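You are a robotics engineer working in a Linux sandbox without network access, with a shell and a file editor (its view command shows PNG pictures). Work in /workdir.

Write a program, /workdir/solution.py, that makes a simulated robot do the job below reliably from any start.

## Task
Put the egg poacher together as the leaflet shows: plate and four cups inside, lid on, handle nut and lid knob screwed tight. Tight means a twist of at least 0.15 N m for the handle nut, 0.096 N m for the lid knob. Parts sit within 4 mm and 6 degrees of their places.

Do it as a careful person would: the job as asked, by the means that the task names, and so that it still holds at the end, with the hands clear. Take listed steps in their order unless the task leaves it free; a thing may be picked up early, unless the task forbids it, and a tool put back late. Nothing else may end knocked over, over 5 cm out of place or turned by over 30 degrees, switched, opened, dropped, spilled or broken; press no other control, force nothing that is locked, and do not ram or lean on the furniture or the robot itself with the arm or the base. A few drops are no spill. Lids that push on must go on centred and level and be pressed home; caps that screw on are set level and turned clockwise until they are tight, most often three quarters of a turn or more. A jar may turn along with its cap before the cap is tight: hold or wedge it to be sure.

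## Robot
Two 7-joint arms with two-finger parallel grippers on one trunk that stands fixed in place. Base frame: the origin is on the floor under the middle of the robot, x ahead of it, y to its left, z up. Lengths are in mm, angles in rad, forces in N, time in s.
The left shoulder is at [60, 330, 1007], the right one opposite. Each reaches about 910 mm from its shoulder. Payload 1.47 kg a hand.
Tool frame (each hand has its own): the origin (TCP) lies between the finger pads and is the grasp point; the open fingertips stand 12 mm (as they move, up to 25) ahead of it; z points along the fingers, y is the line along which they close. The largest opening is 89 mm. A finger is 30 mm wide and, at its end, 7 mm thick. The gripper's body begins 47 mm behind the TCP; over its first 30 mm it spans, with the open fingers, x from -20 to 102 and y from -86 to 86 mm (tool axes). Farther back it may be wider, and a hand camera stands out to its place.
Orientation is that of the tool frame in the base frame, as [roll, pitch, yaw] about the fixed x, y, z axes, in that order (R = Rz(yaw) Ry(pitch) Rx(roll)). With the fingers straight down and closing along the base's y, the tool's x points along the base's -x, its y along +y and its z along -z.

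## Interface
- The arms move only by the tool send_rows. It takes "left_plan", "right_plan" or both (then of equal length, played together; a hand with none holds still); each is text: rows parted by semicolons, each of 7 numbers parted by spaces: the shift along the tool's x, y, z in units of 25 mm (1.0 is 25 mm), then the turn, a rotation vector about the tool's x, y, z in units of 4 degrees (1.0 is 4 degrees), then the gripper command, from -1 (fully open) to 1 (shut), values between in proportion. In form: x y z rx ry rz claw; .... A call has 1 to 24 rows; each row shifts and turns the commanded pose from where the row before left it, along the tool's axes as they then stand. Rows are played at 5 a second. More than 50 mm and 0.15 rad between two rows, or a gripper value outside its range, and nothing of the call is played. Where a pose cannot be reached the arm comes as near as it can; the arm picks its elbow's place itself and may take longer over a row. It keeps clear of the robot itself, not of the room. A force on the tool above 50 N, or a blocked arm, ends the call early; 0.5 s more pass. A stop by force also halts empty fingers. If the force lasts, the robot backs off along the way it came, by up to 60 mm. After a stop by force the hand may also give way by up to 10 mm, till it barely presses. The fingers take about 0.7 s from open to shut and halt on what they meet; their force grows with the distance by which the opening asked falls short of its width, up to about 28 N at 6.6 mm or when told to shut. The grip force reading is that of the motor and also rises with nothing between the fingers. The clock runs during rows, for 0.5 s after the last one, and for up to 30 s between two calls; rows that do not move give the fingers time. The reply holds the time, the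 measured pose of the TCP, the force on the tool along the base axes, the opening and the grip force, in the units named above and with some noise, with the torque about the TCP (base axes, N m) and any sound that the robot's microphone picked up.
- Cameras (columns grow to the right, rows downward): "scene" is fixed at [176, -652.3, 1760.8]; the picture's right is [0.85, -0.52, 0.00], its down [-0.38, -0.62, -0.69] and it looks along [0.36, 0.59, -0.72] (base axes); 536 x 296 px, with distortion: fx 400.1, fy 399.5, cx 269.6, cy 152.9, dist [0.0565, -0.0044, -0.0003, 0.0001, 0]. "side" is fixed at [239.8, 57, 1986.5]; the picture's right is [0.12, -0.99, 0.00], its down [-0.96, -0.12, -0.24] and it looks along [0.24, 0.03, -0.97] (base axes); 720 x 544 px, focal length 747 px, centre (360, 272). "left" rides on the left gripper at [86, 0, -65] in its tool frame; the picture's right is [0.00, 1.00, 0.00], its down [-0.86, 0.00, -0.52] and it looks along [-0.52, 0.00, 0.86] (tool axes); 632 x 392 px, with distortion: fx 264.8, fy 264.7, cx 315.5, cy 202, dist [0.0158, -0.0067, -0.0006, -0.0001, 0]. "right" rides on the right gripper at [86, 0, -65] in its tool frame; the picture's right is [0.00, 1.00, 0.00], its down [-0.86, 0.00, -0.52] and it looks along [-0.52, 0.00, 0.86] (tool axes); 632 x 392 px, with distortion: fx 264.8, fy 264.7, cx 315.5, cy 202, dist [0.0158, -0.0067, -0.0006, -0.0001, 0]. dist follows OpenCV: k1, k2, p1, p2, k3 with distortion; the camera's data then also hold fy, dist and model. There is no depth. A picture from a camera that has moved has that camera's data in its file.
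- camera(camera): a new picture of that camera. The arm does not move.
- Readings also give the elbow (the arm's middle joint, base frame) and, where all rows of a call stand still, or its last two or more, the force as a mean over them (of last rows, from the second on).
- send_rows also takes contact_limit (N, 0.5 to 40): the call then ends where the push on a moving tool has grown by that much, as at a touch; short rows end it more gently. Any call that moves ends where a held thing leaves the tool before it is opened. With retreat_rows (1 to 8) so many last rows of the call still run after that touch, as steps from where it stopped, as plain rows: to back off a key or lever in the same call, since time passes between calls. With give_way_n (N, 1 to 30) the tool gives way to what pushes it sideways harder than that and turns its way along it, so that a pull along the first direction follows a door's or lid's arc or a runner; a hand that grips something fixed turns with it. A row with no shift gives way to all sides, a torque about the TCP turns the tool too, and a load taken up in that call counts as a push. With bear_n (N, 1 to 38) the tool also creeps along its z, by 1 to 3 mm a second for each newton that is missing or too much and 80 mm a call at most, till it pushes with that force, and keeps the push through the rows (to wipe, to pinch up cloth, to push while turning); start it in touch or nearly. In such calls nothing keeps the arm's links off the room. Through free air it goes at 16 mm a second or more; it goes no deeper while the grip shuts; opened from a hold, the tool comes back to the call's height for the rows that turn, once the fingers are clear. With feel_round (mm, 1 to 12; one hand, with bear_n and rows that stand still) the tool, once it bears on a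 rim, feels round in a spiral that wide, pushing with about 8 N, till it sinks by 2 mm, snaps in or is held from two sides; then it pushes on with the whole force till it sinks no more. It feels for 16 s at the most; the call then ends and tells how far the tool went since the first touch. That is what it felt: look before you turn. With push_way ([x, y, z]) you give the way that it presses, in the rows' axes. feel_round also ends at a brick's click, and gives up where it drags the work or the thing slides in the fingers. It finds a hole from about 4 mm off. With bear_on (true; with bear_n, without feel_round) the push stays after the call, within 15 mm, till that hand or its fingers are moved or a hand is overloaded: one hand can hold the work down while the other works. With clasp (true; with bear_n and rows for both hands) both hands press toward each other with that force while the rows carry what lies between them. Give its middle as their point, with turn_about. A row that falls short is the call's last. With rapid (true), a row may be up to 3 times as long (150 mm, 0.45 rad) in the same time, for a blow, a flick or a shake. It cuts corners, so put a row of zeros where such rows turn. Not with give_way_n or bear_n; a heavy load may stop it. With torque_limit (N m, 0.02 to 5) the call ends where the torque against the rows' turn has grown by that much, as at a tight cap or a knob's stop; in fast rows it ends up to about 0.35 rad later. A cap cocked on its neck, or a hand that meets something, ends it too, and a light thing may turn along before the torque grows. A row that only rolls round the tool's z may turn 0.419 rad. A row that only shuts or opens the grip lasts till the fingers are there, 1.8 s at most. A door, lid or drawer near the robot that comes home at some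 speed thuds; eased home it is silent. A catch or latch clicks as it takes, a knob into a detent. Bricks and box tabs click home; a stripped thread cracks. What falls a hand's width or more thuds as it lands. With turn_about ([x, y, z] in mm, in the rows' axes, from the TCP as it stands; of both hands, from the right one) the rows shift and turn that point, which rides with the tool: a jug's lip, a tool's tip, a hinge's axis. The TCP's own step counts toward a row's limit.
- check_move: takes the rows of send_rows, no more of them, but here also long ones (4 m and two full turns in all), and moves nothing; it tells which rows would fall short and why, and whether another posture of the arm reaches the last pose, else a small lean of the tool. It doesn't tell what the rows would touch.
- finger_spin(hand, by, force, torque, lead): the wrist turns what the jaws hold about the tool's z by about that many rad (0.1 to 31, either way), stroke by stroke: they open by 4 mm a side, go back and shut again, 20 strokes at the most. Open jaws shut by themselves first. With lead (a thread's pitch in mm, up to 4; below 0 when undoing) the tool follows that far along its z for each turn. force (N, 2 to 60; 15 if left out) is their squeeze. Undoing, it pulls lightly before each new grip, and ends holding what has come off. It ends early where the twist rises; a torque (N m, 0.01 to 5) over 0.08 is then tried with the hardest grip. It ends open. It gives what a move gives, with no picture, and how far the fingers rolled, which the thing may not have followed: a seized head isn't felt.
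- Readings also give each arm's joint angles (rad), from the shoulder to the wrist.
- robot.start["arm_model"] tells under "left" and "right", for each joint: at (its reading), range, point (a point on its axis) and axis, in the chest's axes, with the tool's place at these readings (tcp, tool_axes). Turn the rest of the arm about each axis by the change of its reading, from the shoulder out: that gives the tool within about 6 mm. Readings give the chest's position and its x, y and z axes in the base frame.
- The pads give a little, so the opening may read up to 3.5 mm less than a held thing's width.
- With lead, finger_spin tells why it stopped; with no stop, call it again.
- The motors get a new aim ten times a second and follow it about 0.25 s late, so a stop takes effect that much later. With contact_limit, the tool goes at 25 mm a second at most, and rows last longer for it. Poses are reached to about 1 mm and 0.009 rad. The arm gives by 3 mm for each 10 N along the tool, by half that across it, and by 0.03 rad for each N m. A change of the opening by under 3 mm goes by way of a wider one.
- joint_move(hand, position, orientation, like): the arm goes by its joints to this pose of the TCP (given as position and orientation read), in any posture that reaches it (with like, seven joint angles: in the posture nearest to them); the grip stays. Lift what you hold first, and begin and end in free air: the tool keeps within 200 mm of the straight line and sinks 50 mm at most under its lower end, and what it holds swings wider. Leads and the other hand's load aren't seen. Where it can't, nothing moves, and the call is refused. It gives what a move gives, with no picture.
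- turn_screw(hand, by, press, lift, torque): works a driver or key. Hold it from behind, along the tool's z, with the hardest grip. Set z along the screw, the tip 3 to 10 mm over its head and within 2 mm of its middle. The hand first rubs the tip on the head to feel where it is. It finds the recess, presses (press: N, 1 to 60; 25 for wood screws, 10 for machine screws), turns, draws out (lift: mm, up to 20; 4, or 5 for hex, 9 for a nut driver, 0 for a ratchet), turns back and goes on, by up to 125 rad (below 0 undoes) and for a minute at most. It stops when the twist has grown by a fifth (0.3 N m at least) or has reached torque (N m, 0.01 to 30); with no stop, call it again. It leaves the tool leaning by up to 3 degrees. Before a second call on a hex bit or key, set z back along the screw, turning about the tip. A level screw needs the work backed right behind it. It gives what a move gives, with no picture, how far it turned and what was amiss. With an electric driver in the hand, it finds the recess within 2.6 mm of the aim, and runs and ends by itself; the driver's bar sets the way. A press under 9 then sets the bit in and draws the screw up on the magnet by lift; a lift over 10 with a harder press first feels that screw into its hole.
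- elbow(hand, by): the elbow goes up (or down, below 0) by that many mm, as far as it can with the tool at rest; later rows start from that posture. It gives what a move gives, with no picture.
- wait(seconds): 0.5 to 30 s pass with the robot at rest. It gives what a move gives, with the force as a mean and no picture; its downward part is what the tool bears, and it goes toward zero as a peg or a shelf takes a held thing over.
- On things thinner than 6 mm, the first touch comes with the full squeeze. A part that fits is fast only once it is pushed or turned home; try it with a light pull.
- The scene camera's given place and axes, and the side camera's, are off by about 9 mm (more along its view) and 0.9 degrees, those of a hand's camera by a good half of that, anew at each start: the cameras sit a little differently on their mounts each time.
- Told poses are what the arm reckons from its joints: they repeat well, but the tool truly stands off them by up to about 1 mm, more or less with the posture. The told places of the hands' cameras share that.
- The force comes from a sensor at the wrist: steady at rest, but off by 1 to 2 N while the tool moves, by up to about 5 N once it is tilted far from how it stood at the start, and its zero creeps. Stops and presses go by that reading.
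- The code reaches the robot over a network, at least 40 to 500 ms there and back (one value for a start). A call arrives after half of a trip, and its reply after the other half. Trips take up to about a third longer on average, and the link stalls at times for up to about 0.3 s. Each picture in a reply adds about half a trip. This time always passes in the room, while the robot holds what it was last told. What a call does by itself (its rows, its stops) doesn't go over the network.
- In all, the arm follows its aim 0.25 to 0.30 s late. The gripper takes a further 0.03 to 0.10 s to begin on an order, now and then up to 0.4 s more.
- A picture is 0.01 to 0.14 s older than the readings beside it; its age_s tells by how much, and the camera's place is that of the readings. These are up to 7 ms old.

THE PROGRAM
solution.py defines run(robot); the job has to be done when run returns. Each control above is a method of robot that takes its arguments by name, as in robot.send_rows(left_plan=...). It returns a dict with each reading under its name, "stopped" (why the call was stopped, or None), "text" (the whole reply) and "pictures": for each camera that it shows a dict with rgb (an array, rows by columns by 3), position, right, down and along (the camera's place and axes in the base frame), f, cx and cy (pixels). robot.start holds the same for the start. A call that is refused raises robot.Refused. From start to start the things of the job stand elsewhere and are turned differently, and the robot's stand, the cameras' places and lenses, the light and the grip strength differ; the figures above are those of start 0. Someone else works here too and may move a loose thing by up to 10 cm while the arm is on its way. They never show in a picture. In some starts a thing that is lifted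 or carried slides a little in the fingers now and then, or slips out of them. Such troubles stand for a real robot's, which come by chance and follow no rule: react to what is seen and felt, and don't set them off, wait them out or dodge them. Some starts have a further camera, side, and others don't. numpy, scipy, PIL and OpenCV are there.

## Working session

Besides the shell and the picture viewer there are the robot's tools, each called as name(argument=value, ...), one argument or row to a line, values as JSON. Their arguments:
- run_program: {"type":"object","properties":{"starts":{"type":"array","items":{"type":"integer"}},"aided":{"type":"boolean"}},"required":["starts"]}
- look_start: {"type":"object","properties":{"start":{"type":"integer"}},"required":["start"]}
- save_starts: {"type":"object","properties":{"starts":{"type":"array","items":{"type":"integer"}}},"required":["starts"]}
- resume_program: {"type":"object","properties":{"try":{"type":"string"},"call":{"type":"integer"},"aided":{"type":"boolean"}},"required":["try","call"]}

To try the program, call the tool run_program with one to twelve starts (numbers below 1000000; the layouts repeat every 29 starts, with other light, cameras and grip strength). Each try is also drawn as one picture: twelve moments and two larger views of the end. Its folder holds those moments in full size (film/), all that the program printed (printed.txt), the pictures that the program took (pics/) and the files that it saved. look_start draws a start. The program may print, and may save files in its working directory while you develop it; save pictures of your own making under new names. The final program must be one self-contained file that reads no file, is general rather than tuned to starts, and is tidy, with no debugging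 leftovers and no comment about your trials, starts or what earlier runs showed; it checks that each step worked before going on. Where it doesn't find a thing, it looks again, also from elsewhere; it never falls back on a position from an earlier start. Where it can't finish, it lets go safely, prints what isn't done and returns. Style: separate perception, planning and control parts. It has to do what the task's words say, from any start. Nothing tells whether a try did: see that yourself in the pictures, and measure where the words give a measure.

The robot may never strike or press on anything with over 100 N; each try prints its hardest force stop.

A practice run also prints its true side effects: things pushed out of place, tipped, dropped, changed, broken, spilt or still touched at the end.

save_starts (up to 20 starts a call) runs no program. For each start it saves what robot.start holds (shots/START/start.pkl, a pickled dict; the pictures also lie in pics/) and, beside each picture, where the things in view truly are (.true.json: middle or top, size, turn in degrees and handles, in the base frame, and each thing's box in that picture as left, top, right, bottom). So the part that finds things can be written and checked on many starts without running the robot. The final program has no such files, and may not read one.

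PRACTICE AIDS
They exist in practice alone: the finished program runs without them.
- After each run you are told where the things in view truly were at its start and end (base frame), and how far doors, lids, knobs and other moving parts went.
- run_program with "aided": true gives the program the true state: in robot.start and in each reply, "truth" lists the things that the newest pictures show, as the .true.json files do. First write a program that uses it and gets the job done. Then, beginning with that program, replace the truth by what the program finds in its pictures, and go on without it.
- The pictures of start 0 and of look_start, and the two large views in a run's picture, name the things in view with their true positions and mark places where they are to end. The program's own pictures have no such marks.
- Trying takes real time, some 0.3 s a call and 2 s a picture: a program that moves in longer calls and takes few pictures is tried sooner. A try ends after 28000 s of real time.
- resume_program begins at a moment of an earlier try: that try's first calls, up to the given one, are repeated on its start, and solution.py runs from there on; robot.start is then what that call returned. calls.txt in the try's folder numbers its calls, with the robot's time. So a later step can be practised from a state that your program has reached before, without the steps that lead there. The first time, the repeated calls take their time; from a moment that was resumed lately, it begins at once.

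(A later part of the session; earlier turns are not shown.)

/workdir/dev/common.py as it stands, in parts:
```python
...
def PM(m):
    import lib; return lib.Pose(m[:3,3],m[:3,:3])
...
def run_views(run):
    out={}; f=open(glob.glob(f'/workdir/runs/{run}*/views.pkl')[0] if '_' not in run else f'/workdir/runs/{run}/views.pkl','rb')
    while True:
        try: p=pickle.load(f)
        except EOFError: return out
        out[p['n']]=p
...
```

```bash
cd /workdir/dev; cat parts/20_kin.py exp/trace.py exp/e12.py common.py build.py ed.py; sed -n 95,160p parts/04_solids.py
```

```text
class Kinematics:
    """One arm's chain, for judging reach and choosing postures."""

    REACH = 643.0

    def __init__(self, model, chest):
        self.zero = np.array(model["at"])
        self.limits = np.array(model["range"])
        self.points = chest @ np.array(model["point"])
        self.axes = unit(np.array(model["axis"]) @ chest.R.T)
        self.tool = chest @ Pose(model["tcp"], np.array(model["tool_axes"]).T)
        self.shoulder = self.points[0]

    def forward(self, angles):
        """The tool's pose, and a point on and the direction of each joint's axis."""
        turn, shift = np.eye(3), np.zeros(3)
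        points, axes = np.empty((7, 3)), np.empty((7, 3))
        for i in range(7):
            points[i], axes[i] = turn @ self.points[i] + shift, turn @ self.axes[i]
            turn = turn @ rotation(self.axes[i] * (angles[i] - self.zero[i]))
            shift = points[i] - turn @ self.points[i]
        return Pose(shift, turn) @ self.tool, points, axes

    def bearing(self, point):
        return azimuth(point - self.shoulder)

    def twist(self, pose):
        """The tool's heading from straight away from the shoulder; about the last joint's angle."""
        return wrap(heading_and_lean(pose.R)[0] - self.bearing(pose.p))

    def wrist(self, tcp, along):
        """About where the wrist's centre is when the tool stands there and points along that."""
        away = tcp - self.shoulder
        return tcp - 247 * along - 76 * unit(away - along * (away * along).sum(-1, keepdims=True))

    def strain(self, tools, most_lean=65 * DEG):
        """How awkward each tool pose (4 x 4) is for the arm; infinite if it is beyond it."""
        tcp, along = tools[..., :3, 3], tools[..., :3, 2]
        lean = np.arccos(np.clip(-along[..., 2], -1, 1))
        heading = np.arctan2(tools[..., 1, 0] + tools[..., 0, 1], tools[..., 0, 0] - tools[..., 1, 1])
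        twist, stretch = abs(wrap(heading - self.bearing(tcp))), norm(self.wrist(tcp, along) - self.shoulder)
        cost = (lean / (30 * DEG)) ** 2 + (twist / (125 * DEG)) ** 4 + np.maximum(stretch - self.REACH + 25, 0) ** 2 / 400
        return np.where((lean < most_lean) & (twist < 155 * DEG) & (stretch < self.REACH) & (stretch > 230), cost, np.inf)

    def drawn_in(self, pose):
        """The pose, shifted level towards the shoulder as far as is needed to reach it."""
        wrist = self.wrist(pose.p, pose.z) - self.shoulder
        excess = norm(wrist[:2]) - np.sqrt(self.REACH ** 2 - wrist[2] ** 2)
        return pose.shifted(-max(excess, 0) * towards(azimuth(wrist)))

    def path(self, start, goal, steps):
        """Poses on a straight line, turning the way round that the wrist can follow."""
        leans = [heading_and_lean(pose.R)[1] for pose in (start, goal)]
        headings = [self.twist(pose) + self.bearing(pose.p) for pose in (start, goal)]
        return [Pose(start.p + t * (goal.p - start.p),
                     tool_axes(headings[0] + t * (headings[1] - headings[0]),
                               leans[0] + t * (leans[1] - leans[0])))
                for t in np.arange(1, steps + 1) / steps]

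    def _step(self, angles, goal):
        tool, points, axes = self.forward(angles)
        miss = np.r_[(goal.p - tool.p) / 300, cv2.Rodrigues(goal.R @ tool.R.T)[0].ravel()]
        jacobian = np.vstack([np.cross(axes, tool.p - points).T / 300, axes.T])
        weighted = jacobian * [1, 1, 0.15, 1, 1, 1, 1]
        change = weighted.T @ np.linalg.solve(jacobian @ weighted.T + 2e-3 * np.eye(6), miss)
        change *= min(1.0, 0.5 / max(abs(change).max(), 1e-9))
        return np.clip(angles + change, self.limits[:, 0] + 0.3, self.limits[:, 1] - 0.3), norm(miss)

    def posture(self, goal):
        """Joint angles with the elbow up that reach the pose with room to spare, or None."""
        angles = np.array([0, 0, 0, 1.6, 0, 1.5, 0.0])
        angles[0] = self.bearing(goal.p - 250 * goal.z) * np.sign(self.axes[0, 2])
        for pose in self.path(self.forward(angles)[0], goal, 6):
            angles, _ = self._step(angles, pose)
        for _ in range(14):
            angles, miss = self._step(angles, goal)
            if miss < 2e-3:
                return angles if abs(angles[2]) < 0.9 else None
        return None
import pickle, time, traceback, os
np.set_printoptions(suppress=True,precision=1,linewidth=250)
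LOG=open('log.txt','w'); NC=[0]; NP=[0]; LINK=[None]; SHOTS=[]; TRUTH={}; DEPTH=[0]; JOB=[None]
def log(*a): print(f'{NC[0]:4d}/{NP[0]:3d}'+' '*DEPTH[0],*a,file=LOG,flush=True)
NAMES={PAN:'poacher pan',HANDLE:'pan handle',NUT:'handle nut',PLATE:'cup plate',CUP:'egg cup',LID:'poacher lid',KNOB:'lid knob'}
def ps(p): return f'{p.p} y{p.yaw/DEG:.0f} t{p.tilt/DEG:.1f}'
def vs_truth(part,pose):
    T=[t for t in LINK[0].readings.get('truth',[]) if t['name']==NAMES[part]]; m=pose@part.middle
    if not T: return ''
    t=min(T,key=lambda t:norm(m-t['centre'])); return f"| err {m-t['centre']} y{t['yaw']:.0f} t{t['tilt']:.0f}"
def show(v):
    if isinstance(v,Fit): return f'fit {ps(v.pose)} s{v.score:.2f} n{v.count} ch{v.change[:3]}{v.change[3:]/DEG} '+((f'c{colour_share(v.views,v.shape,v.pose):.2f} ' if v.shape.colour else '')+vs_truth(v.shape,v.pose) if v.shape in NAMES else vs_truth(PAN,v.pose))
    if isinstance(v,Transfer):
        t=v.goal@v.grip.pose; return f'<{v.arm.side} c{v.cost:.1f} gap{v.gap} w{v.grip.hold.width} g{v.grip.pose.p} lean{180-t.tilt/DEG:.0f} tw{v.arm.chain.twist(t)/DEG:.0f} -> {ps(v.goal)}>'
    if isinstance(v,Thing): return v.part.name
    if isinstance(v,Step): return 'step '+v.part.name
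    if isinstance(v,Arm): return v.side
    if isinstance(v,Pose): return ps(v)
    return ''
_call=Link.call
def call(self,control,**kw):
    LINK[0]=self; r=_call(self,control,**kw); NC[0]+=1
    side=kw.get('hand') or kw.get('camera') or ('left' if 'left_plan' in kw else 'right')
    if control=='camera': self.last=r['pictures'][side]; NP[0]+=1
    elif control=='check_move':
        if 'every row is in reach' not in r['text']: log('  CHECK',r['text'][:200].replace('\n',' '))
    elif r['stopped'] or control in('finger_spin','joint_move') or 'out of reach' in r['text']:
        log('  .',control,{k:v for k,v in kw.items() if k in('by','contact_limit','bear_n')},str(r['stopped']).replace('the force on the tool changed by as much as was asked','touch').split('; the comm')[0].replace('stopped in ','')[:110],'OUT OF REACH'*('out of reach' in r['text']),r.get('fingers rolled',''),'p',np.array(r[side+'_position']),'F',r[side+'_ft_force'],'Tz',r[side+'_wrist_torque'][2],'op',r[side+'_opening'])
    for l in r['text'].split('\n'):
        if 'sound' in l or 'heard' in l: log('  SOUND',l[:150])
    return r
Link.call=call
def state(job):
    sc=job.scene; idx=lambda h: None if h is None else (h.side if isinstance(h,Arm) else sc.things.index(h))
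    return dict(board=sc.board.matrix,leaflet=sc.leaflet.matrix,things=[(t.part.name,t.pose.matrix,idx(t.host)) for t in sc.things])
_view=Arm.view
def view(self):
    v=_view(self); p=dict(self.link.last); p['rgb']=cv2.imencode('.png',p['rgb'])[1]
    p.update(opening=self.opening,side=self.side,mount=self.mount,truth=self.link.readings.get('truth'),state=state(JOB[0]) if JOB[0] else None,n=NP[0],tool=self.pose.matrix)
    pickle.dump(p,open('views.pkl','ab')); return v
Arm.view=view
def trace(owner,name,after=None,before=True):
    f=getattr(owner,name) if owner else globals()[name]
    def g(*a,**k):
        head=name+' '+' '.join(filter(None,[show(v) for v in a if before or isinstance(v,Thing)]))
        if before: log(head)
        DEPTH[0]+=1; t0=time.process_time()
        try: r=f(*a,**k)
        except Trouble as e:
            if not hasattr(e,'seen'): log('TROUBLE',e); e.seen=1
            raise
        finally: DEPTH[0]-=1
        dt=time.process_time()-t0
        if after or not before: log(' =',head if not before else name,show(r) or ('None' if r is None and not after else ''),after(*a) if after else '','%.0fs'%dt if dt>6 else '')
        return r
    setattr(owner,name,g) if owner else globals().update({name:g})
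for n in ('refind','track','refind_assembly','track_in_hand'): trace(None,n,before=False)
for n in ('locate','_search'): trace(Lookout,n)
for n in ('put_down','hand_over','slide','screw'): trace(Hands,n)
_strokes=Hands._strokes
def strokes(self,thing,plan,step):
    out=[]
    try:
        for t in _strokes(self,thing,plan,step): out.append('%d@%s'%(t*100,rel(step))); yield t
    finally: log('  strokes',*out)
def rel(step):
    T={t['name']:t for t in LINK[0].readings.get('truth',[])}
    try: return '%.0f'%((T[NAMES[step.host]]['yaw']-T[NAMES[step.part]]['yaw']-REL0[0]+180)%360-180)
    except KeyError: return ''
Hands._strokes=strokes; REL0=[0]; _screw=Hands.screw
def screw(self,thing,plan,step):
    REL0[0]=0; REL0[0]=float(rel(step) or 0); return _screw(self,thing,plan,step)
Hands.screw=screw
trace(Hands,'grasp',lambda s,t,p:f'op {p.arm.opening} local {(p.grip.pose@t.local).p}')
trace(Hands,'seat',lambda s,t,p,st:f'at {t.pose.p-p.goal.p} F {p.arm.force}',before=False)
for n in ('parking','handover','putting_down'): trace(TransferPlanner,n,before=False)
trace(Job,'_check',lambda s,a,t,st,*_:'misfit %s'%(np.array(st.misfit(t.local))/[1,1,DEG]),before=False)
_persist=Job._persist
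def persist(self,action,*a):
    JOB[0]=self; link=self.arms[0].link
    if action.__name__=='_prepare':
        log('board',ps(self.scene.board),[a.offset for a in self.arms])
        for t in self.scene.things: log('  ',t.part.name,ps(t.pose))
    self.arms[0].play([self.arms[0].aim])
    pickle.dump(dict(state(self),readings={k:v for k,v in link.readings.items() if k!='pictures'},arms=[(a.offset,a.mount,a.aim.matrix,a.asked_opening) for a in self.arms],n=NC[0],np=NP[0]),open(f'state{NC[0]}.pkl','wb'))
    log('=====',action.__name__,*map(show,a),'t=%.0f'%link.readings['time']); return _persist(self,action,*a)
Job._persist=persist
_calibrate=calibrate
def calibrate(*a):
    r=_calibrate(*a); log('calibrate',(abs(r[2])<1).sum(),len(r[2])); return r
_run=run
def run(robot):
    try: _run(robot)
    except Exception: log(traceback.format_exc()); print(traceback.format_exc()[-600:])
    log('END t=%.0f cpu=%.0f'%(LINK[0].readings['time'],time.process_time()))
# deliberate drops over the assembly, to exercise the recovery
_seat12=Hands.seat; DROPS={}; RNG=[None]
def seat12(self,thing,plan,step):
    arm=plan.arm
    if RNG[0] is None: RNG[0]=np.random.default_rng(int(abs(arm.mount[0])*1e6))
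    r=RNG[0]; first=thing not in DROPS; DROPS[thing]=1
    if first and r.random()<(0.35 if thing.part is CUP else 0.6):
        hover=(plan.goal@plan.grip.pose).shifted(step.hover*Z); back=unit((arm.aim.p-hover.p)*[1,1,0])
        d=r.choice([0,20,35,50,65,85]); hover=hover.shifted(d*back)
        if d: hover=route(self.scene,arm,hover)[-2] if len(route(self.scene,arm,hover))>2 else hover
        self.mover.travel(arm,hover); log('DROP',thing.part.name,d,ps(thing.pose))
        arm.set_opening(plan.grip.hold.width+8); arm.move(arm.aim.shifted(10*Z)); arm.set_opening(0)
    return _seat12(self,thing,plan,step)
Hands.seat=seat12
Job.ATTEMPTS=7
import pickle, json, glob, numpy as np
def load(s):
    return pickle.load(open(f'/workdir/shots/{s}/start.pkl','rb'))
def truth(s):
    out={}
    for f in glob.glob(f'/workdir/shots/{s}/pics/*.true.json'):
        for t in json.load(open(f))['things']:
            out[(t['name'],tuple(t['centre']))]=t
    return list(out.values())
def shots(s,run='005'):
    d=pickle.load(open(f'/workdir/runs/{run}_start{s}/shots.pkl','rb')); return d['shots'],d['extra']
S5=[1,2,3,4,18,19,20,25,26,28]
np.set_printoptions(suppress=True,precision=2,linewidth=200)
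def mkview(p,mount=np.zeros(6)):
    import lib
    v=lib.View(p,p['opening'],mount); v.tag=p['tag']; v.side=p['side']; v.raw=p['rgb']; return v
import cv2
def views5(s):
    C=pickle.load(open('/workdir/dev/cal5.pkl','rb')); S,T=shots(s)
    return [mkview(p,C[s,p['side']]) for p in S],T
def zoom(v,centre,half,size=450,pts=(),gain=1,lines=(),col=(0,0,255)):
    """crop round pixel (or 3D point, half in mm) with 3D points overlaid; BGR"""
    centre=np.array(centre,float)
    if len(centre)==3:
        half=half*265/((centre-v.camera.p)@v.camera.z); centre=v.project(centre)
    k=size/(2*half); M=np.array([[k,0,size/2-k*centre[0]],[0,k,size/2-k*centre[1]]])
    im=cv2.warpAffine(v.raw[...,::-1].copy(),M,(size,size),flags=cv2.INTER_CUBIC)
    if gain!=1: im=np.uint8(255*(im/255.)**(1/gain))
    if len(pts):
        for u in v.project(np.array(pts,float))*k+M[:,2]: cv2.circle(im,tuple(np.int32(u*8)),7,col,-1,cv2.LINE_AA,3)
    for l in lines:
        cv2.polylines(im,[np.int32((v.project(np.array(l,float))*k+M[:,2])*8)],False,(0,255,0),1,cv2.LINE_AA,3)
    return im
def scene_of(s):
    import lib
    d=pickle.load(open(f'/workdir/dev/scenes/scene{s}.pkl','rb')); P=lambda m: lib.Pose(m[:3,3],m[:3,:3]); sc=lib.Scene(P(d['board']),P(d['leaflet']))
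    parts={p.name:p for p in (lib.PAN,lib.HANDLE,lib.NUT,lib.PLATE,lib.CUP,lib.LID,lib.KNOB)}
    sc.things=[lib.Thing(parts[n],P(m)) for n,m in d['things']]; return sc
def ps(p): return f'{p.p.round(1)} yaw {np.degrees(p.yaw):.1f} tilt {np.degrees(p.tilt):.1f}'
def PM(m):
    import lib; return lib.Pose(m[:3,3],m[:3,:3])
def scene_from(d):
    import lib
    sc=lib.Scene(PM(d['board']),PM(d['leaflet'])); parts={p.name:p for p in lib.SEARCH_ORDER}
    sc.things=[lib.Thing(parts[n],PM(m)) for n,m,h in d['things']]
    for t,(n,m,h) in zip(sc.things,d['things']):
        t.held=h if isinstance(h,str) else None
        if isinstance(h,int): t.attach(sc.things[h])
    return sc
def run_views(run):
    out={}; f=open(glob.glob(f'/workdir/runs/{run}*/views.pkl')[0] if '_' not in run else f'/workdir/runs/{run}/views.pkl','rb')
    while True:
        try: p=pickle.load(f)
        except EOFError: return out
        out[p['n']]=p
def rv(p):
    p=dict(p); p['rgb']=cv2.imdecode(p['rgb'],1); p['tag']=p['n']; return mkview(p,p['mount'])
class FakeLink:
    def __init__(s,r): s.readings=r
def arms_of(run):
    import lib
    st=pickle.load(open(sorted(glob.glob(f'/workdir/runs/{run}/state*.pkl'))[0],'rb')); return [lib.Arm(FakeLink(st['readings']),s) for s in lib.SIDES]
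import glob,sys
s='\n\n'.join(open(f).read() for f in sorted(glob.glob('/workdir/dev/parts/*.py')))
open('/workdir/dev/lib.py','w').write(s)
for f in sys.argv[1:]: s+='\n\n'+open(f).read()
open('/workdir/solution.py','w').write(s)
def sub(f,a,b,n=1):
    import glob
    f=f if '/' in f or f.endswith('.py') else glob.glob(f'/workdir/dev/parts/{f}*')[0]
    s=open(f).read(); assert a in s,(f,a); open(f,'w').write(s.replace(a,b,n))
    """The upper rim of an upright hole."""

    def __init__(self, radius, centre):
        super().__init__((radius, -0.01), (radius + 0.01, 0), (radius, 0.01), frame=Pose(centre))

    def spares(self, points):
        return level_distance(points, self.frame.p) > self.profile[0, 0] - 0.1


class Shape:
    """A union of solids; its edges are sampled every `spacing` mm."""

    def __init__(self, spacing, *solids):
        self.spacing, self.solids = spacing, solids
        self.surface = np.vstack([solid.surface(1.7 * spacing) for solid in solids])
        for hole in (solid for solid in solids if isinstance(solid, Hole)):
            self.surface = self.surface[hole.spares(self.surface)]
        self.box = np.array([self.surface.min(0), self.surface.max(0)])
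        self.middle, self.span = self.box.mean(0), norm(self.box[1] - self.box[0])

    def contains(self, points):
        return np.any([solid.contains(points) for solid in self.solids], 0)

    def edges(self, eye):
        """Points and tangents of the edges that are in plain sight of the eye (own frame)."""
        points, tangents = (np.vstack(v) for v in zip(*(s.edges(eye, self.spacing) for s in self.solids)))
        sight = points[:, None] + np.geomspace(1.2, self.span, 32)[:, None] * unit(eye - points)[:, None]
        free = ~self.contains(sight).any(1)
        return points[free], tangents[free]


@dataclass(frozen=True)
class Hold:
    """A place to pinch a part, turned about its axis to these `sides` (degrees); the tips go `depth` past its centre."""

    centre: tuple
    width: float
    depth: float
    sides: tuple = tuple(range(0, 360, 15))
    squeeze: float = 90.0
    for_fitting: bool = True
    cost: float = 0.0


class Part(Shape):
    """A piece of the poacher, in a frame whose z is up once it is fitted.

    `body` is round about `axis`, and the `features` on it repeat every `period`. Seen from above,
    its plainest outline lies at the height `outline` and it has the `colour` that this measure
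    picks out. `tilts` lists how it may lie: (degrees from upright, in how many directions). The
    edges within `telltale` of its first hold are those that nothing else has.
    """

    def __init__(self, name, spacing, body, *features, outline, tilts, holds=(), colour=None,
                 axis=Z, period=2 * np.pi, telltale=np.inf):
        super().__init__(spacing, body, *features)
        self.body = Shape(spacing, body)
        self.features = Shape(spacing, *features) if features else None
        self.name, self.outline, self.tilts, self.holds = name, outline, tilts, holds
        self.colour, self.axis, self.period, self.telltale = colour, axis, period, telltale
```

```bash
cd /workdir/runs; ls | tail -30; grep -n "" 023_start69/log.txt | cut -c1-230 | sed -n 30,110p
```

```text
019_start2
020_start2
021_start16
021_start17
021_start7
021_start9
022_start30
022_start31
022_start33
022_start34
022_start42
022_start43
022_start47
022_start48
022_start49
022_start51
022_start55
022_start57
023_start59
023_start64
023_start66
023_start68
023_start69
023_start70
023_start73
023_start76
023_start79
023_start81
023_start82
023_start84
30:  69/ 21 grasp handle <right c0.4 gap20 w26 g[ 0.  -0.4 19.3] lean0 tw75 -> [ 645.9 -173.3  820.5] y-90 t0.0>
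31:  73/ 22   = track handle fit [ 428.2 -166.6  752.3] y-70 t1.1 s0.46 n346 ch[ 0.8  0.1 -0. ][0.  0.  0.1] c0.69 | err [ 1.8 -0.5  0.3] y-70 t0  
32:  75/ 23   = track handle fit [ 427.8 -166.6  752.2] y-70 t1.1 s0.47 n267 ch[-0.2  0.1 -0. ][-0.  -0.   0.2] c0.64 | err [ 1.6 -0.3  0.3] y-70 t0  
33:  81/ 23  = grasp  op 26.1 local [ 0.   0.  -0.1] 
34:  84/ 23 DROP handle 20 [ 625.5 -172.9  865.3] y-90 t0.2
35:  89/ 23  TROUBLE the handle slipped out of the fingers
36:  90/ 23 locate handle
37:  99/ 26   = refind handle fit [ 578.2 -160.6  762.6] y-78 t164.9 s0.55 n1082 ch[-0.   0.1  0. ][ 0.2 -0.5  0.1] c0.82 | err [ 1.  -0.6  1.6] y-78 t163  
38: 108/ 29   = refind handle fit [ 577.8 -161.   762.1] y-78 t165.2 s0.45 n1088 ch[-0.2 -0.  -0. ][ 0.1 -0.5  0.1] c0.80 | err [ 0.8 -0.9  1.1] y-78 t163  
39: 108/ 29  = parking  None  
40: 108/ 29  = handover    
41: 108/ 29 hand_over handle <right c0.9 gap20 w23.4 g[135.   -4.9 -16.7] lean84 tw-13 -> [321.5  -0.1 842.7] y0 t83.5> <left c0.9 gap16 w23.4 g[95.   0.4 17.4] lean84 tw16 -> [321.5  -0.1 842.7] y0 t83.5>
42: 108/ 29  grasp handle <right c0.9 gap20 w23.4 g[135.   -4.9 -16.7] lean84 tw-13 -> [321.5  -0.1 842.7] y0 t83.5>
43: 112/ 30    = track handle fit [ 577.8 -160.6  762.3] y-78 t165.2 s0.47 n378 ch[-0.1  0.4  0. ][ 0.1  0.  -0.2] c0.79 | err [ 0.6 -0.5  1.2] y-78 t163  
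44: 114/ 31    = track handle fit [ 577.  -160.7  762.2] y-78 t165.2 s0.56 n192 ch[-0.8 -0.1  0.1][-0.1 -0.   0. ] c0.75 | err [-0.1 -0.6  1.2] y-78 t163  
45: 117/ 31   = grasp  op 22.0 local [-0.1  0.2 -1. ] 
46: 121/ 32    = track handle fit [322.7   1.2 842.8] y-0 t83.5 s0.51 n46 ch[ 0.6 -0.1 -0. ][ 0.   0.3 -0.1] c0.67 | err [ 1.7  0.8 -0. ] y1 t77  
47: 121/ 32   = track_in_hand handle fit [322.7   1.2 842.8] y-0 t83.5 s0.51 n46 ch[ 0.6 -0.1 -0. ][ 0.   0.3 -0.1] c0.67 | err [ 1.7  0.8 -0. ] y1 t77  
48: 123/ 32  grasp handle <left c0.9 gap16 w23.4 g[95.   0.4 17.4] lean84 tw16 -> [321.5  -0.1 842.7] y0 t83.5>
49: 126/ 33    = track handle fit [319.1   0.1 843.8] y1 t83.7 s0.49 n324 ch[-3.3  0.6  0.2][-0.2  0.7  0.9] c0.69 | err [-1.5  0.9  0.2] y1 t77  
50: 128/ 34    = track handle fit [318.9   0.6 843.7] y1 t83.7 s0.48 n238 ch[-0.3  0.8  0.2][ 0.  -0.2  0.5] c0.64 | err [-1.9  2.1  0.4] y1 t77  
51: 133/ 34   = grasp  op 23.5 local [-0.1  0.1  0.5] 
52: 135/ 34  = putting_down  [440.  -42.5 752.5] y-90 t0.0  
53: 135/ 34 put_down left handle [440.  -42.5 752.5] y-90 t0.0
54: 138/ 34    CHECK left hand would fall short: row 16, 20, 21 (row 16: joint 1 at its end (1 is at the shoulder); short by 9.0 mm and 0.105 rad; another posture of the arm reaches the last pose)
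55: 140/ 34    . joint_move {} None   p [ 391.6  518.7 1039. ] F [0.1, -0.3, -1.6] Tz 0.0 op 23.5
56: 142/ 34    . send_rows {'contact_limit': 3} row 16 (left hand): touch   p [ 440.5 -138.4  769.8] F [0.0, -0.7, -0.3] Tz 0.01 op 23.5
57: 144/ 34 locate handle
58: 156/ 37   = refind handle fit [440.4 -43.8 752.1] y-90 t19.2 s0.42 n978 ch[-0. -0.  0.][-0.1  0.1  0.3] c0.71 | err [ 1.4 -0.4  0.9] y-90 t17  
59: 165/ 40  = refind_assembly  fit [645.9 -45.1 751.1] y-90 t0.0 s0.40 n2075 ch[0.  0.2 0.1][ 0. -0. -0.] | err [0.9 0.6 1.1] y-90 t0  
60: 165/ 40 grasp handle <right c4.6 gap6 w26 g[ 0.  -0.4 22.9] lean0 tw75 -> [ 645.9 -173.1  820.6] y-90 t0.0>
61: 168/ 41   = track handle fit [440.4 -43.9 752.1] y-91 t19.2 s0.51 n289 ch[-0.7 -0.1  0. ][-0.   0.  -0.5] c0.66 | err [ 0.7 -0.5  1. ] y-90 t17  
62: 170/ 42   = track handle fit [440.6 -44.  752.2] y-91 t19.2 s0.47 n215 ch[ 0.1 -0.1  0. ][ 0.  0. -0.] c0.51 | err [ 0.8 -0.6  1. ] y-90 t17  
63: 174/ 42  = grasp  op 26.1 local [0.2 0.  0.1] 
64: 178/ 43    = track handle fit [ 645.6 -174.1  861.5] y-90 t0.6 s0.42 n118 ch[-0.2  0.  -0.2][ 0.  -0.6 -0. ] c0.25 | err [ 1.  -0.7  2.1] y-90 t1  
65: 178/ 43   = track_in_hand handle fit [ 645.6 -174.1  861.5] y-90 t0.6 s0.42 n118 ch[-0.2  0.  -0.2][ 0.  -0.6 -0. ] c0.25 | err [ 1.  -0.7  2.1] y-90 t1  
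66: 183/ 43    . send_rows {'contact_limit': 6} row 8 (right hand): touch   p [ 645.6 -172.6  843.2] F [0.0, -1.3, 0.2] Tz -0.01 op 26.1
67: 183/ 43  = seat handle  at [0.7 0.  0.3] F [ 0.  -1.3  0.2] 
68: 194/ 46   = refind_assembly  fit [645.8 -45.1 751. ] y-90 t0.0 s0.34 n2564 ch[-0.1 -0.1 -0.1][ 0.  -0.  -0.3] | err [0.7 0.5 1. ] y-90 t0  
69: 194/ 46   = track handle fit [ 646.6 -173.2  822.5] y-90 t7.4 s0.55 n888 ch[0.1 1.3 2. ][-0.7  7.4  0.3] c0.75 | err [ 0.5 -0.1  0.4] y-90 t7  
70: 194/ 46  = _check handle  misfit [1.4 2.  7.4] 
71: 195/ 46 ===== _fit_all step handle nut t=333
72: 195/ 46 locate handle nut
73: 204/ 49   = refind handle nut fit [ 778.7 -364.2  751. ] y0 t0.0 s0.47 n301 ch[0.  0.  0.1][0. 0. 0.] c0.76 | err [ 0.7 -0.2  1.4] y-121 t0  
74: 204/ 49  = parking  <right c0.2 gap20 w22.4 g[-1.7  0.4 30.3] lean5 tw7 -> [ 460.  -160.   740.8] y30 t0.0>  
75: 204/ 49 grasp handle nut <right c0.2 gap20 w22.4 g[-1.7  0.4 30.3] lean5 tw7 -> [ 460.  -160.   740.8] y30 t0.0>
76: 207/ 50   = track handle nut fit [ 778.9 -364.1  751. ] y0 t0.0 s0.50 n103 ch[0.2 0.2 0. ][ 0. -0. -0.] c0.69 | err [ 0.9 -0.1  1.4] y-121 t0  
77: 209/ 51   = track handle nut fit [ 779.5 -363.6  751. ] y0 t0.0 s0.41 n107 ch[0.6 0.5 0. ][-0.  0.  0.] c0.72 | err [1.5 0.4 1.4] y-121 t0  
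78: 213/ 51  = grasp  op 23.5 local [0.1 0.  0.1] 
79: 214/ 51 put_down right handle nut [ 460.  -160.   740.8] y30 t0.0
80: 217/ 51    . send_rows {'contact_limit': 3} row 16 (right hand): touch   p [ 457.3 -158.8  770.2] F [0.2, 0.0, -0.1] Tz 0.01 op 23.5
81: 219/ 51 locate handle nut
82: 228/ 54   = refind handle nut fit [ 459.4 -158.8  740.6] y30 t0.0 s0.47 n294 ch[ 0.  -0.  -0.1][-0.  0. -0.] c0.67 | err [ 1.4 -0.8  1. ] y-92 t0  
83: 228/ 54 grasp handle nut <right c0.0 gap20 w22.4 g[ 0.1  0.4 30.4] lean0 tw-0 -> [ 645.2 -173.1  828.5] y30 t0.0>
84: 231/ 55   = track handle nut fit [ 460.  -159.   740.6] y30 t0.0 s0.49 n103 ch[ 0.6 -0.2  0. ][ 0. -0.  0.] c0.62 | err [ 2. -1.  1.] y-92 t0  
85: 233/ 56   = track handle nut fit [ 460.4 -158.8  740.6] y30 t0.0 s0.47 n110 ch[0.5 0.2 0. ][0. 0. 0.] c0.66 | err [ 2.4 -0.8  1. ] y-92 t0  
86: 236/ 56  = grasp  op 24.1 local [ 0.1 -0.   0.7] 
87: 240/ 57    = track handle nut fit [ 645.8 -172.   853.4] y30 t1.7 s0.45 n81 ch[-0.1 -0.  -0.4][ 0.   1.8 -0. ] c0.59 | err [ 1.6 -1.   0.8] y-92 t0  
88: 240/ 57   = track_in_hand handle nut fit [ 645.8 -172.   853.4] y30 t1.7 s0.45 n81 ch[-0.1 -0.  -0.4][ 0.   1.8 -0. ] c0.59 | err [ 1.6 -1.   0.8] y-92 t0  
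89: 246/ 57    . send_rows {'contact_limit': 3} row 8 (right hand): touch   p [ 644.9 -172.9  869.7] F [1.4, -0.4, -0.5] Tz -0.01 op 24.1
90: 251/ 57    . send_rows {'contact_limit': 3} row 9 (right hand): touch   p [ 644.9 -172.7  863.6] F [0.1, -0.7, -0.6] Tz -0.02 op 24.1
91: 251/ 57  = seat handle nut  at [ 0.7 -0.2  6.1] F [ 0.1 -0.7 -0.6] 
92: 255/ 58  = track pan fit [642.4 -44.  750.8] y-89 t0.4 s0.40 n667 ch[-2.7  1.4 -0. ][-0.3  0.3  1.1] | err [-1.   1.9  1. ] y-90 t0  
93: 257/ 59  = track pan fit [641.6 -44.2 750.8] y-89 t0.7 s0.39 n441 ch[-0.5 -0.1 -0. ][-0.2  0.3  0.2] | err [-1.5  1.8  1. ] y-90 t0  
94: 263/ 59 screw handle nut <right c0.0 gap20 w22.4 g[ 0.1  0.4 30.4] lean0 tw-0 -> [ 645.2 -173.1  828.5] y30 t0.0> step handle nut
95: 264/ 60   = track handle nut fit [ 647.1 -172.2  835.7] y31 t0.8 s0.38 n103 ch[ 1.6 -0.5 -0.1][-0.  0.  0.] c0.60 | err [ 3.2 -0.2  2.1] y-93 t0  
96: 268/ 60    . finger_spin {'by': 20.0} None  19.024 p [ 640.1 -170.7  864.1] F [-0.2, -0.3, -0.3] Tz 0.01 op 36.5
97: 269/ 60    . finger_spin {'by': 20.0} None  18.85 p [ 639.1 -171.7  862.1] F [-0.1, -0.4, -0.7] Tz -0.01 op 34.5
98: 270/ 60    . finger_spin {'by': 2.3667044966673103} the twist at the wrist rose to the torque asked for  0.175 p [ 639.4 -171.5  862.2] F [0.0, -0.5, -0.2] Tz 0.0 op 33.9
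99: 273/ 61   = track handle nut fit [ 648.3 -169.1  829.1] y31 t0.8 s0.12 n91 ch[ 1.2  3.1 -0.1][-0.  0.  0.] c0.39 | err [8.4 2.  1.5] y-108 t0  
100: 273/ 61    strokes
101: 273/ 61  TROUBLE the handle nut is not where it was
102: 279/ 61   . joint_move {} None   p [ 389.3 -520.  1039.8] F [0.0, -0.1, -0.6] Tz -0.01 op 31.3
103: 291/ 64   = refind_assembly  fit [643.5 -44.3 751. ] y-92 t0.7 s0.32 n2668 ch[ 1.9 -0.   0.2][ 0.  -0.  -3.1] | err [1.1 0.8 1.2] y-91 t0  
104: 291/ 64   = track handle nut fit [ 640.  -172.4  828.3] y28 t3.1 s0.42 n299 ch[-0.1 -0.8 -4.4][ 1.8  1.8 -0. ] c0.60 | err [ 0.5 -1.4  0.7] y-108 t0  
105: 291/ 64  = _check handle nut  misfit [ 0.8 -1.2  2.5] 
106: 301/ 67   = refind_assembly  fit [643.8 -44.1 751. ] y-92 t0.7 s0.32 n2648 ch[0.3 0.2 0. ][ 0. -0. -0.] | err [1.4 1.  1.2] y-91 t0  
107: 301/ 67   = track handle nut fit [ 640.4 -172.2  828. ] y28 t3.0 s0.39 n303 ch[-0.1 -0.9 -4.7][ 1.9  1.7 -0. ] c0.60 | err [ 0.8 -1.3  0.4] y-108 t0  
108: 301/ 67  = _check handle nut  misfit [ 0.9 -1.4  2.6] 
109: 311/ 70   = refind_assembly  fit [643.7 -43.7 751.2] y-92 t0.7 s0.33 n2647 ch[-0.1  0.3  0.2][ 0. -0. -0.] | err [1.3 1.3 1.4] y-91 t0  
110: 311/ 70   = track handle nut fit [ 640.2 -172.1  828. ] y28 t2.9 s0.40 n300 ch[-0.2 -1.  -4.9][ 2.3  1.1 -0.1] c0.61 | err [ 0.6 -1.2  0.4] y-108 t0  
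```

```bash
cd /workdir/runs; grep -n "" 023_start68/log.txt | cut -c1-210 | sed -n 16,62p
```

```text
16:  27/ 10 ===== _prepare t=83
17:  36/ 13  = refind_assembly  fit [596.3 -95.6 750.2] y-90 t0.0 s0.41 n2063 ch[ 3.4 -0.1  0.1][-0.  -0.  -0.2] | err [1.2 0.1 0.2] y-90 t0  
18:  37/ 13 ===== _fit_all step handle t=96
19:  37/ 13 locate handle
20:  46/ 16   = refind handle fit [ 388.6 -131.2  751.1] y-76 t13.3 s0.43 n964 ch[-0. -0.  0.][0.3 0.3 0.3] c0.56 | err [ 1.7 -0.6  0.7] y-77 t17  
21:  46/ 16 grasp handle <right c2.5 gap20 w26 g[ 0.  -0.4 22.9] lean0 tw79 -> [ 596.  -223.6  819.7] y-90 t0.0>
22:  49/ 17   = track handle fit [ 388.6 -131.5  751.2] y-76 t13.3 s0.45 n346 ch[ 0.2 -0.2 -0. ][0.1 0.  0.1] c0.47 | err [ 1.9 -0.9  0.7] y-77 t17  
23:  51/ 18   = track handle fit [ 389.  -131.7  751.4] y-76 t13.4 s0.42 n283 ch[ 0.5 -0.1  0. ][ 0.1 -0.   0.1] c0.47 | err [ 2.4 -1.   0.7] y-77 t17  
24:  54/ 18  = grasp  op 26.4 local [ 0.  -0.  -0.3] 
25:  57/ 18 DROP handle 50 [ 549.7 -204.   859.2] y-90 t0.2
26:  58/ 18   SOUND heard: thud
27:  62/ 18  TROUBLE the handle slipped out of the fingers
28:  63/ 18 locate handle
29:  72/ 21   = refind handle fit [ 600.7 -188.9  762.9] y-83 t75.2 s0.56 n544 ch[ 0.1 -0.   0. ][-0.1 -0.1  1.4] c0.65 | err [0.4 0.1 0. ] y-83 t73  
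30:  81/ 24   = refind handle fit [ 601.6 -189.7  764. ] y-83 t80.0 s0.49 n882 ch[0.  0.  0.1][-0.4 -0.5  0.2] c0.61 | err [ 1.  -0.7  0.3] y-83 t73  
31:  81/ 24  = parking  None  
32:  81/ 24  = handover    
33:  81/ 24 hand_over handle <right c1.2 gap20 w23.4 g[95.  16.9  4.1] lean67 tw114 -> [431.4  -0.6 883.1] y180 t66.6> <left c1.2 gap16 w26 g[ 0.  -0.4 19.3] lean67 tw62 -> [431.4  -0.6 883.1] y180 t66.6>
34:  81/ 24  grasp handle <right c1.2 gap20 w23.4 g[95.  16.9  4.1] lean67 tw114 -> [431.4  -0.6 883.1] y180 t66.6>
35:  85/ 25    = track handle fit [ 601.1 -189.5  764.2] y-83 t80.0 s0.43 n324 ch[-0.2  0.2 -0. ][0.1 0.  0.2] c0.64 | err [ 0.7 -0.5  0.3] y-83 t73  
36:  87/ 26    = track handle fit [ 601.2 -189.8  764.3] y-83 t80.0 s0.44 n298 ch[-0.  -0.3 -0. ][ 0.2  0.  -0.1] c0.58 | err [ 0.7 -0.7  0.3] y-83 t73  
37:  93/ 26   = grasp  op 22.0 local [0.1 0.3 0.3] 
38:  98/ 27    = track handle fit [422.3   6.  879. ] y-168 t68.8 s0.55 n78 ch[ 0.3  0.1 -2. ][0.  8.4 0.4] c0.52 | err [ 1.5 -0.4  0.9] y-167 t67  
39:  98/ 27   = track_in_hand handle fit [422.3   6.  879. ] y-168 t68.8 s0.55 n78 ch[ 0.3  0.1 -2. ][0.  8.4 0.4] c0.52 | err [ 1.5 -0.4  0.9] y-167 t67  
40: 100/ 27  grasp handle <left c1.2 gap16 w26 g[ 0.  -0.4 19.3] lean67 tw62 -> [431.4  -0.6 883.1] y180 t66.6>
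41: 103/ 28    = track handle fit [420.7   7.  878.1] y-168 t68.9 s0.33 n324 ch[-1.2  0.9 -0.8][ 0.4  0.4 -0.4] c0.45 | err [0.3 0.4 0.1] y-168 t67  
42: 105/ 29    = track handle fit [420.8   7.6 878.1] y-167 t68.1 s0.37 n228 ch[-0.3 -0.2 -0.2][ 0.8 -0.2 -0.5] c0.53 | err [-0.   0.3 -0.1] y-168 t67  
43: 111/ 29   = grasp  op 26.8 local [0.3 0.  0.2] 
44: 113/ 29  = putting_down  [400.  -97.5 752.1] y90 t0.0  
45: 113/ 29 put_down left handle [400.  -97.5 752.1] y90 t0.0
46: 119/ 29    . send_rows {'contact_limit': 3} row 13 (left hand): touch   p [402.7 -96.8 772.9] F [0.3, -0.5, -0.3] Tz 0.0 op 26.0
47: 121/ 29 locate handle
48: 133/ 32   = refind handle fit [402.3 -94.8 752.1] y91 t15.4 s0.40 n1005 ch[-0.  -0.  -0.1][-0.2  0.3  0.5] c0.56 | err [ 0.3 -0.2  1.1] y91 t17  
49: 143/ 35  = refind_assembly  fit [558.5 -68.4 749.9] y-128 t0.0 s0.44 n1769 ch[-0.3  2.2 -0.5][-0.  -0.  -0.1] | err [ 1.8 -0.3 -0.1] y-128 t0  
50: 152/ 38  = refind_assembly  fit [558.7 -68.4 749.8] y-128 t0.0 s0.43 n2703 ch[ 0.3  0.  -0.1][ 0.  -0.  -0.2] | err [ 2.  -0.2 -0.2] y-128 t0  
51: 161/ 41  = refind_assembly  fit [558.5 -68.3 750.1] y-128 t0.0 s0.45 n2044 ch[-0.2  0.   0.4][ 0.  -0.   0.1] | err [ 1.9 -0.2  0.1] y-128 t0  
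52: 161/ 41 grasp handle <right c2.7 gap20 w26 g[ 0.   0.4 22.9] lean0 tw-149 -> [ 479.4 -168.9  819.6] y-128 t0.0>
53: 164/ 42   = track handle fit [401.8 -94.8 752. ] y90 t15.4 s0.40 n242 ch[-0.1 -0.  -0. ][ 0.1 -0.  -0.3] c0.55 | err [ 0.2 -0.3  1.1] y91 t17  
54: 166/ 43   = track handle fit [402.  -94.9 751.9] y90 t15.4 s0.43 n233 ch[ 0.6 -0.1 -0. ][ 0.1 -0.  -0.3] c0.56 | err [ 0.8 -0.4  1.1] y91 t17  
55: 171/ 43  = grasp  op 26.0 local [-0.   0.  -0.6] 
56: 176/ 44    = track handle fit [ 478.3 -168.8  857.3] y-128 t0.6 s0.48 n190 ch[ 0.1 -0.1  0.2][-0.   0.7  0. ] c0.55 | err [0.4 0.3 1. ] y-128 t1  
57: 176/ 44   = track_in_hand handle fit [ 478.3 -168.8  857.3] y-128 t0.6 s0.48 n190 ch[ 0.1 -0.1  0.2][-0.   0.7  0. ] c0.55 | err [0.4 0.3 1. ] y-128 t1  
58: 180/ 44    . send_rows {'contact_limit': 6} row 7 (right hand): touch   p [ 479.  -168.2  843.9] F [-0.1, -0.8, 0.5] Tz 0.0 op 26.0
59: 180/ 44  = seat handle  at [0.  0.6 0.8] F [-0.1 -0.8  0.5] 
60: 191/ 47   = refind_assembly  fit [558.5 -68.3 750.1] y-128 t0.0 s0.37 n2450 ch[-0.1  0.  -0.1][ 0.  -0.   0.6] | err [ 2.  -0.4  0.1] y-128 t0  
61: 191/ 47   = track handle fit [ 479.5 -169.6  821.7] y-128 t7.4 s0.49 n867 ch[ 0.4 -0.8  2.1][-1.   7.3 -0.6] c0.51 | err [ 1.  -1.  -0.2] y-128 t7  
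62: 191/ 47  = _check handle  misfit [0.9 2.1 7.4] 
```

```bash
cd /workdir/dev; export OMP_NUM_THREADS=1 OPENBLAS_NUM_THREADS=1; cat > /tmp/a.py <<'E'
from common import *
import lib
V=run_views('023_start68')
for n in range(18,34):
    p=V[n]; print(n,p['side'],PM(p['tool']).p.round(0),[(t['name'][-6:],t['centre'],round(t['yaw']),round(t['tilt'])) for t in p['truth'] if t['name'] in('poacher pan','pan handle')])
ims=[cv2.imdecode(V[n]['rgb'],1)[...,::-1] for n in (24,25,26,27)]
cv2.imwrite('/tmp/m.png',np.vstack([np.hstack(ims[:2]),np.hstack(ims[2:])]))
E
PYTHONPATH=. python3 /tmp/a.py; sed -n 92,99p ../runs/023_start68/calls.txt | cut -c1-300
```

```text
92 178.1 s send_rows
93 179.4 s send_rows
94 181.1 s send_rows
95 181.3 s check_move
96 186.8 s send_rows
97 190.1 s send_rows
98 190.3 s camera
99 191.0 s check_moveTraceback (most recent call last):
  File "/tmp/a.py", line 1, in <module>
    from common import *
  File "/workdir/dev/common.py", line 17, in <module>
    import cv2
ModuleNotFoundError: No module named 'cv2'
```

View /tmp/m.png

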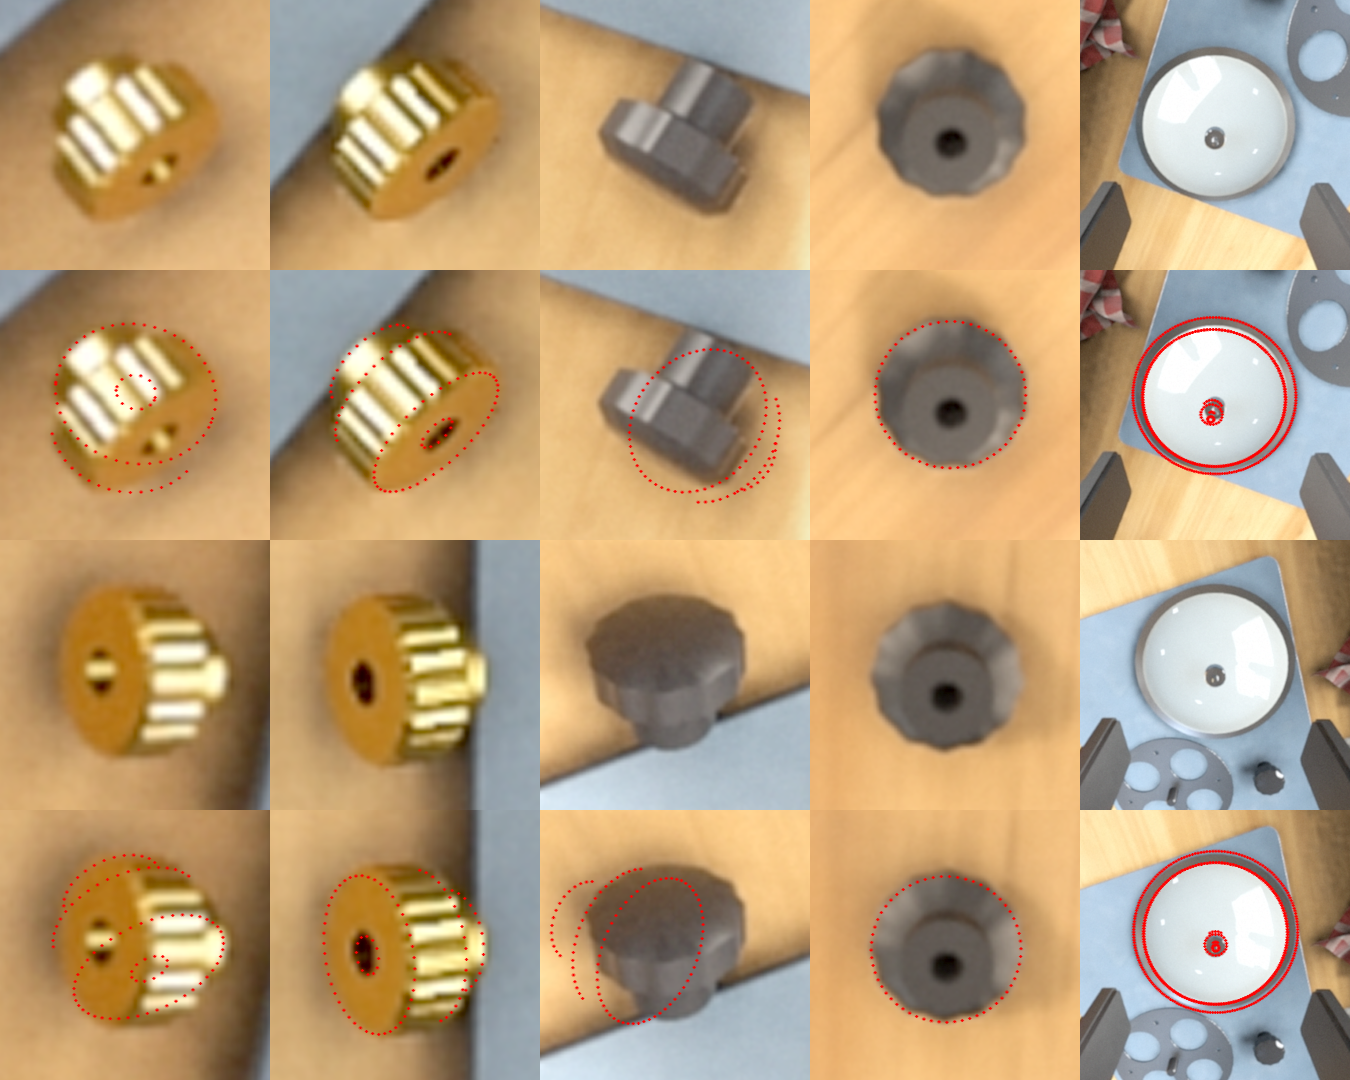

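```bash
cd /workdir/dev; cat > /workdir/dev/py <<'E'
#!/bin/bash
cd /workdir/dev; export OMP_NUM_THREADS=1 OPENBLAS_NUM_THREADS=1 PYTHONPATH=/workdir/dev:$PYTHONPATH; ulimit -v 1900000; exec timeout 560 python3 "$@"
E
chmod +x py; ./py /tmp/a.py
```

```text
18 right [ 380. -134.  785.] [('handle', [405.0, -206.0, 751.0], -77, 17), ('er pan', [595.0, -121.0, 796.0], -90, 0)]
19 right [ 579. -265.  894.] [('handle', [610.0, -266.0, 763.0], -83, 73), ('er pan', [595.0, -121.0, 796.0], -90, 0)]
20 right [ 586. -255.  896.] [('handle', [610.0, -266.0, 763.0], -83, 73), ('er pan', [595.0, -121.0, 796.0], -90, 0)]
21 right [ 577. -248.  894.] [('handle', [610.0, -266.0, 763.0], -83, 73), ('er pan', [595.0, -121.0, 796.0], -90, 0)]
22 right [ 598. -213.  883.] [('handle', [610.0, -266.0, 763.0], -83, 73), ('er pan', [595.0, -121.0, 796.0], -90, 0)]
23 right [ 596. -220.  883.] [('handle', [610.0, -266.0, 763.0], -83, 73), ('er pan', [595.0, -121.0, 796.0], -90, 0)]
24 right [ 558. -278.  866.] [('handle', [610.0, -266.0, 763.0], -83, 73), ('er pan', [595.0, -121.0, 796.0], -90, 0)]
25 right [ 607. -286.  830.] [('handle', [610.0, -266.0, 763.0], -83, 73), ('er pan', [595.0, -121.0, 796.0], -90, 0)]
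26 right [ 610. -285.  792.] [('handle', [610.0, -266.0, 763.0], -83, 73), ('er pan', [595.0, -121.0, 796.0], -90, 0)]
27 right [395. -12. 971.] [('handle', [390.0, 0.0, 949.0], -167, 67), ('er pan', [539.0, -89.0, 796.0], -128, 0)]
28 left [471.  49. 903.] [('handle', [390.0, 0.0, 949.0], -168, 67), ('er pan', [539.0, -89.0, 796.0], -128, 0)]
29 left [443.  27. 888.] [('handle', [390.0, 0.0, 949.0], -168, 67), ('er pan', [539.0, -89.0, 796.0], -128, 0)]
30 right [396. -80. 850.] [('handle', [401.0, -17.0, 751.0], 91, 17), ('er pan', [541.0, -88.0, 796.0], -128, 0)]
31 right [363. -97. 837.] [('handle', [401.0, -17.0, 751.0], 91, 17), ('er pan', [541.0, -88.0, 796.0], -128, 0)]
32 right [387. -70. 850.] [('handle', [401.0, -17.0, 751.0], 91, 17), ('er pan', [541.0, -88.0, 796.0], -128, 0)]
33 right [ 574. -238.  910.] [('handle', [401.0, -17.0, 751.0], 91, 17), ('er pan', [541.0, -88.0, 796.0], -128, 0)]
```

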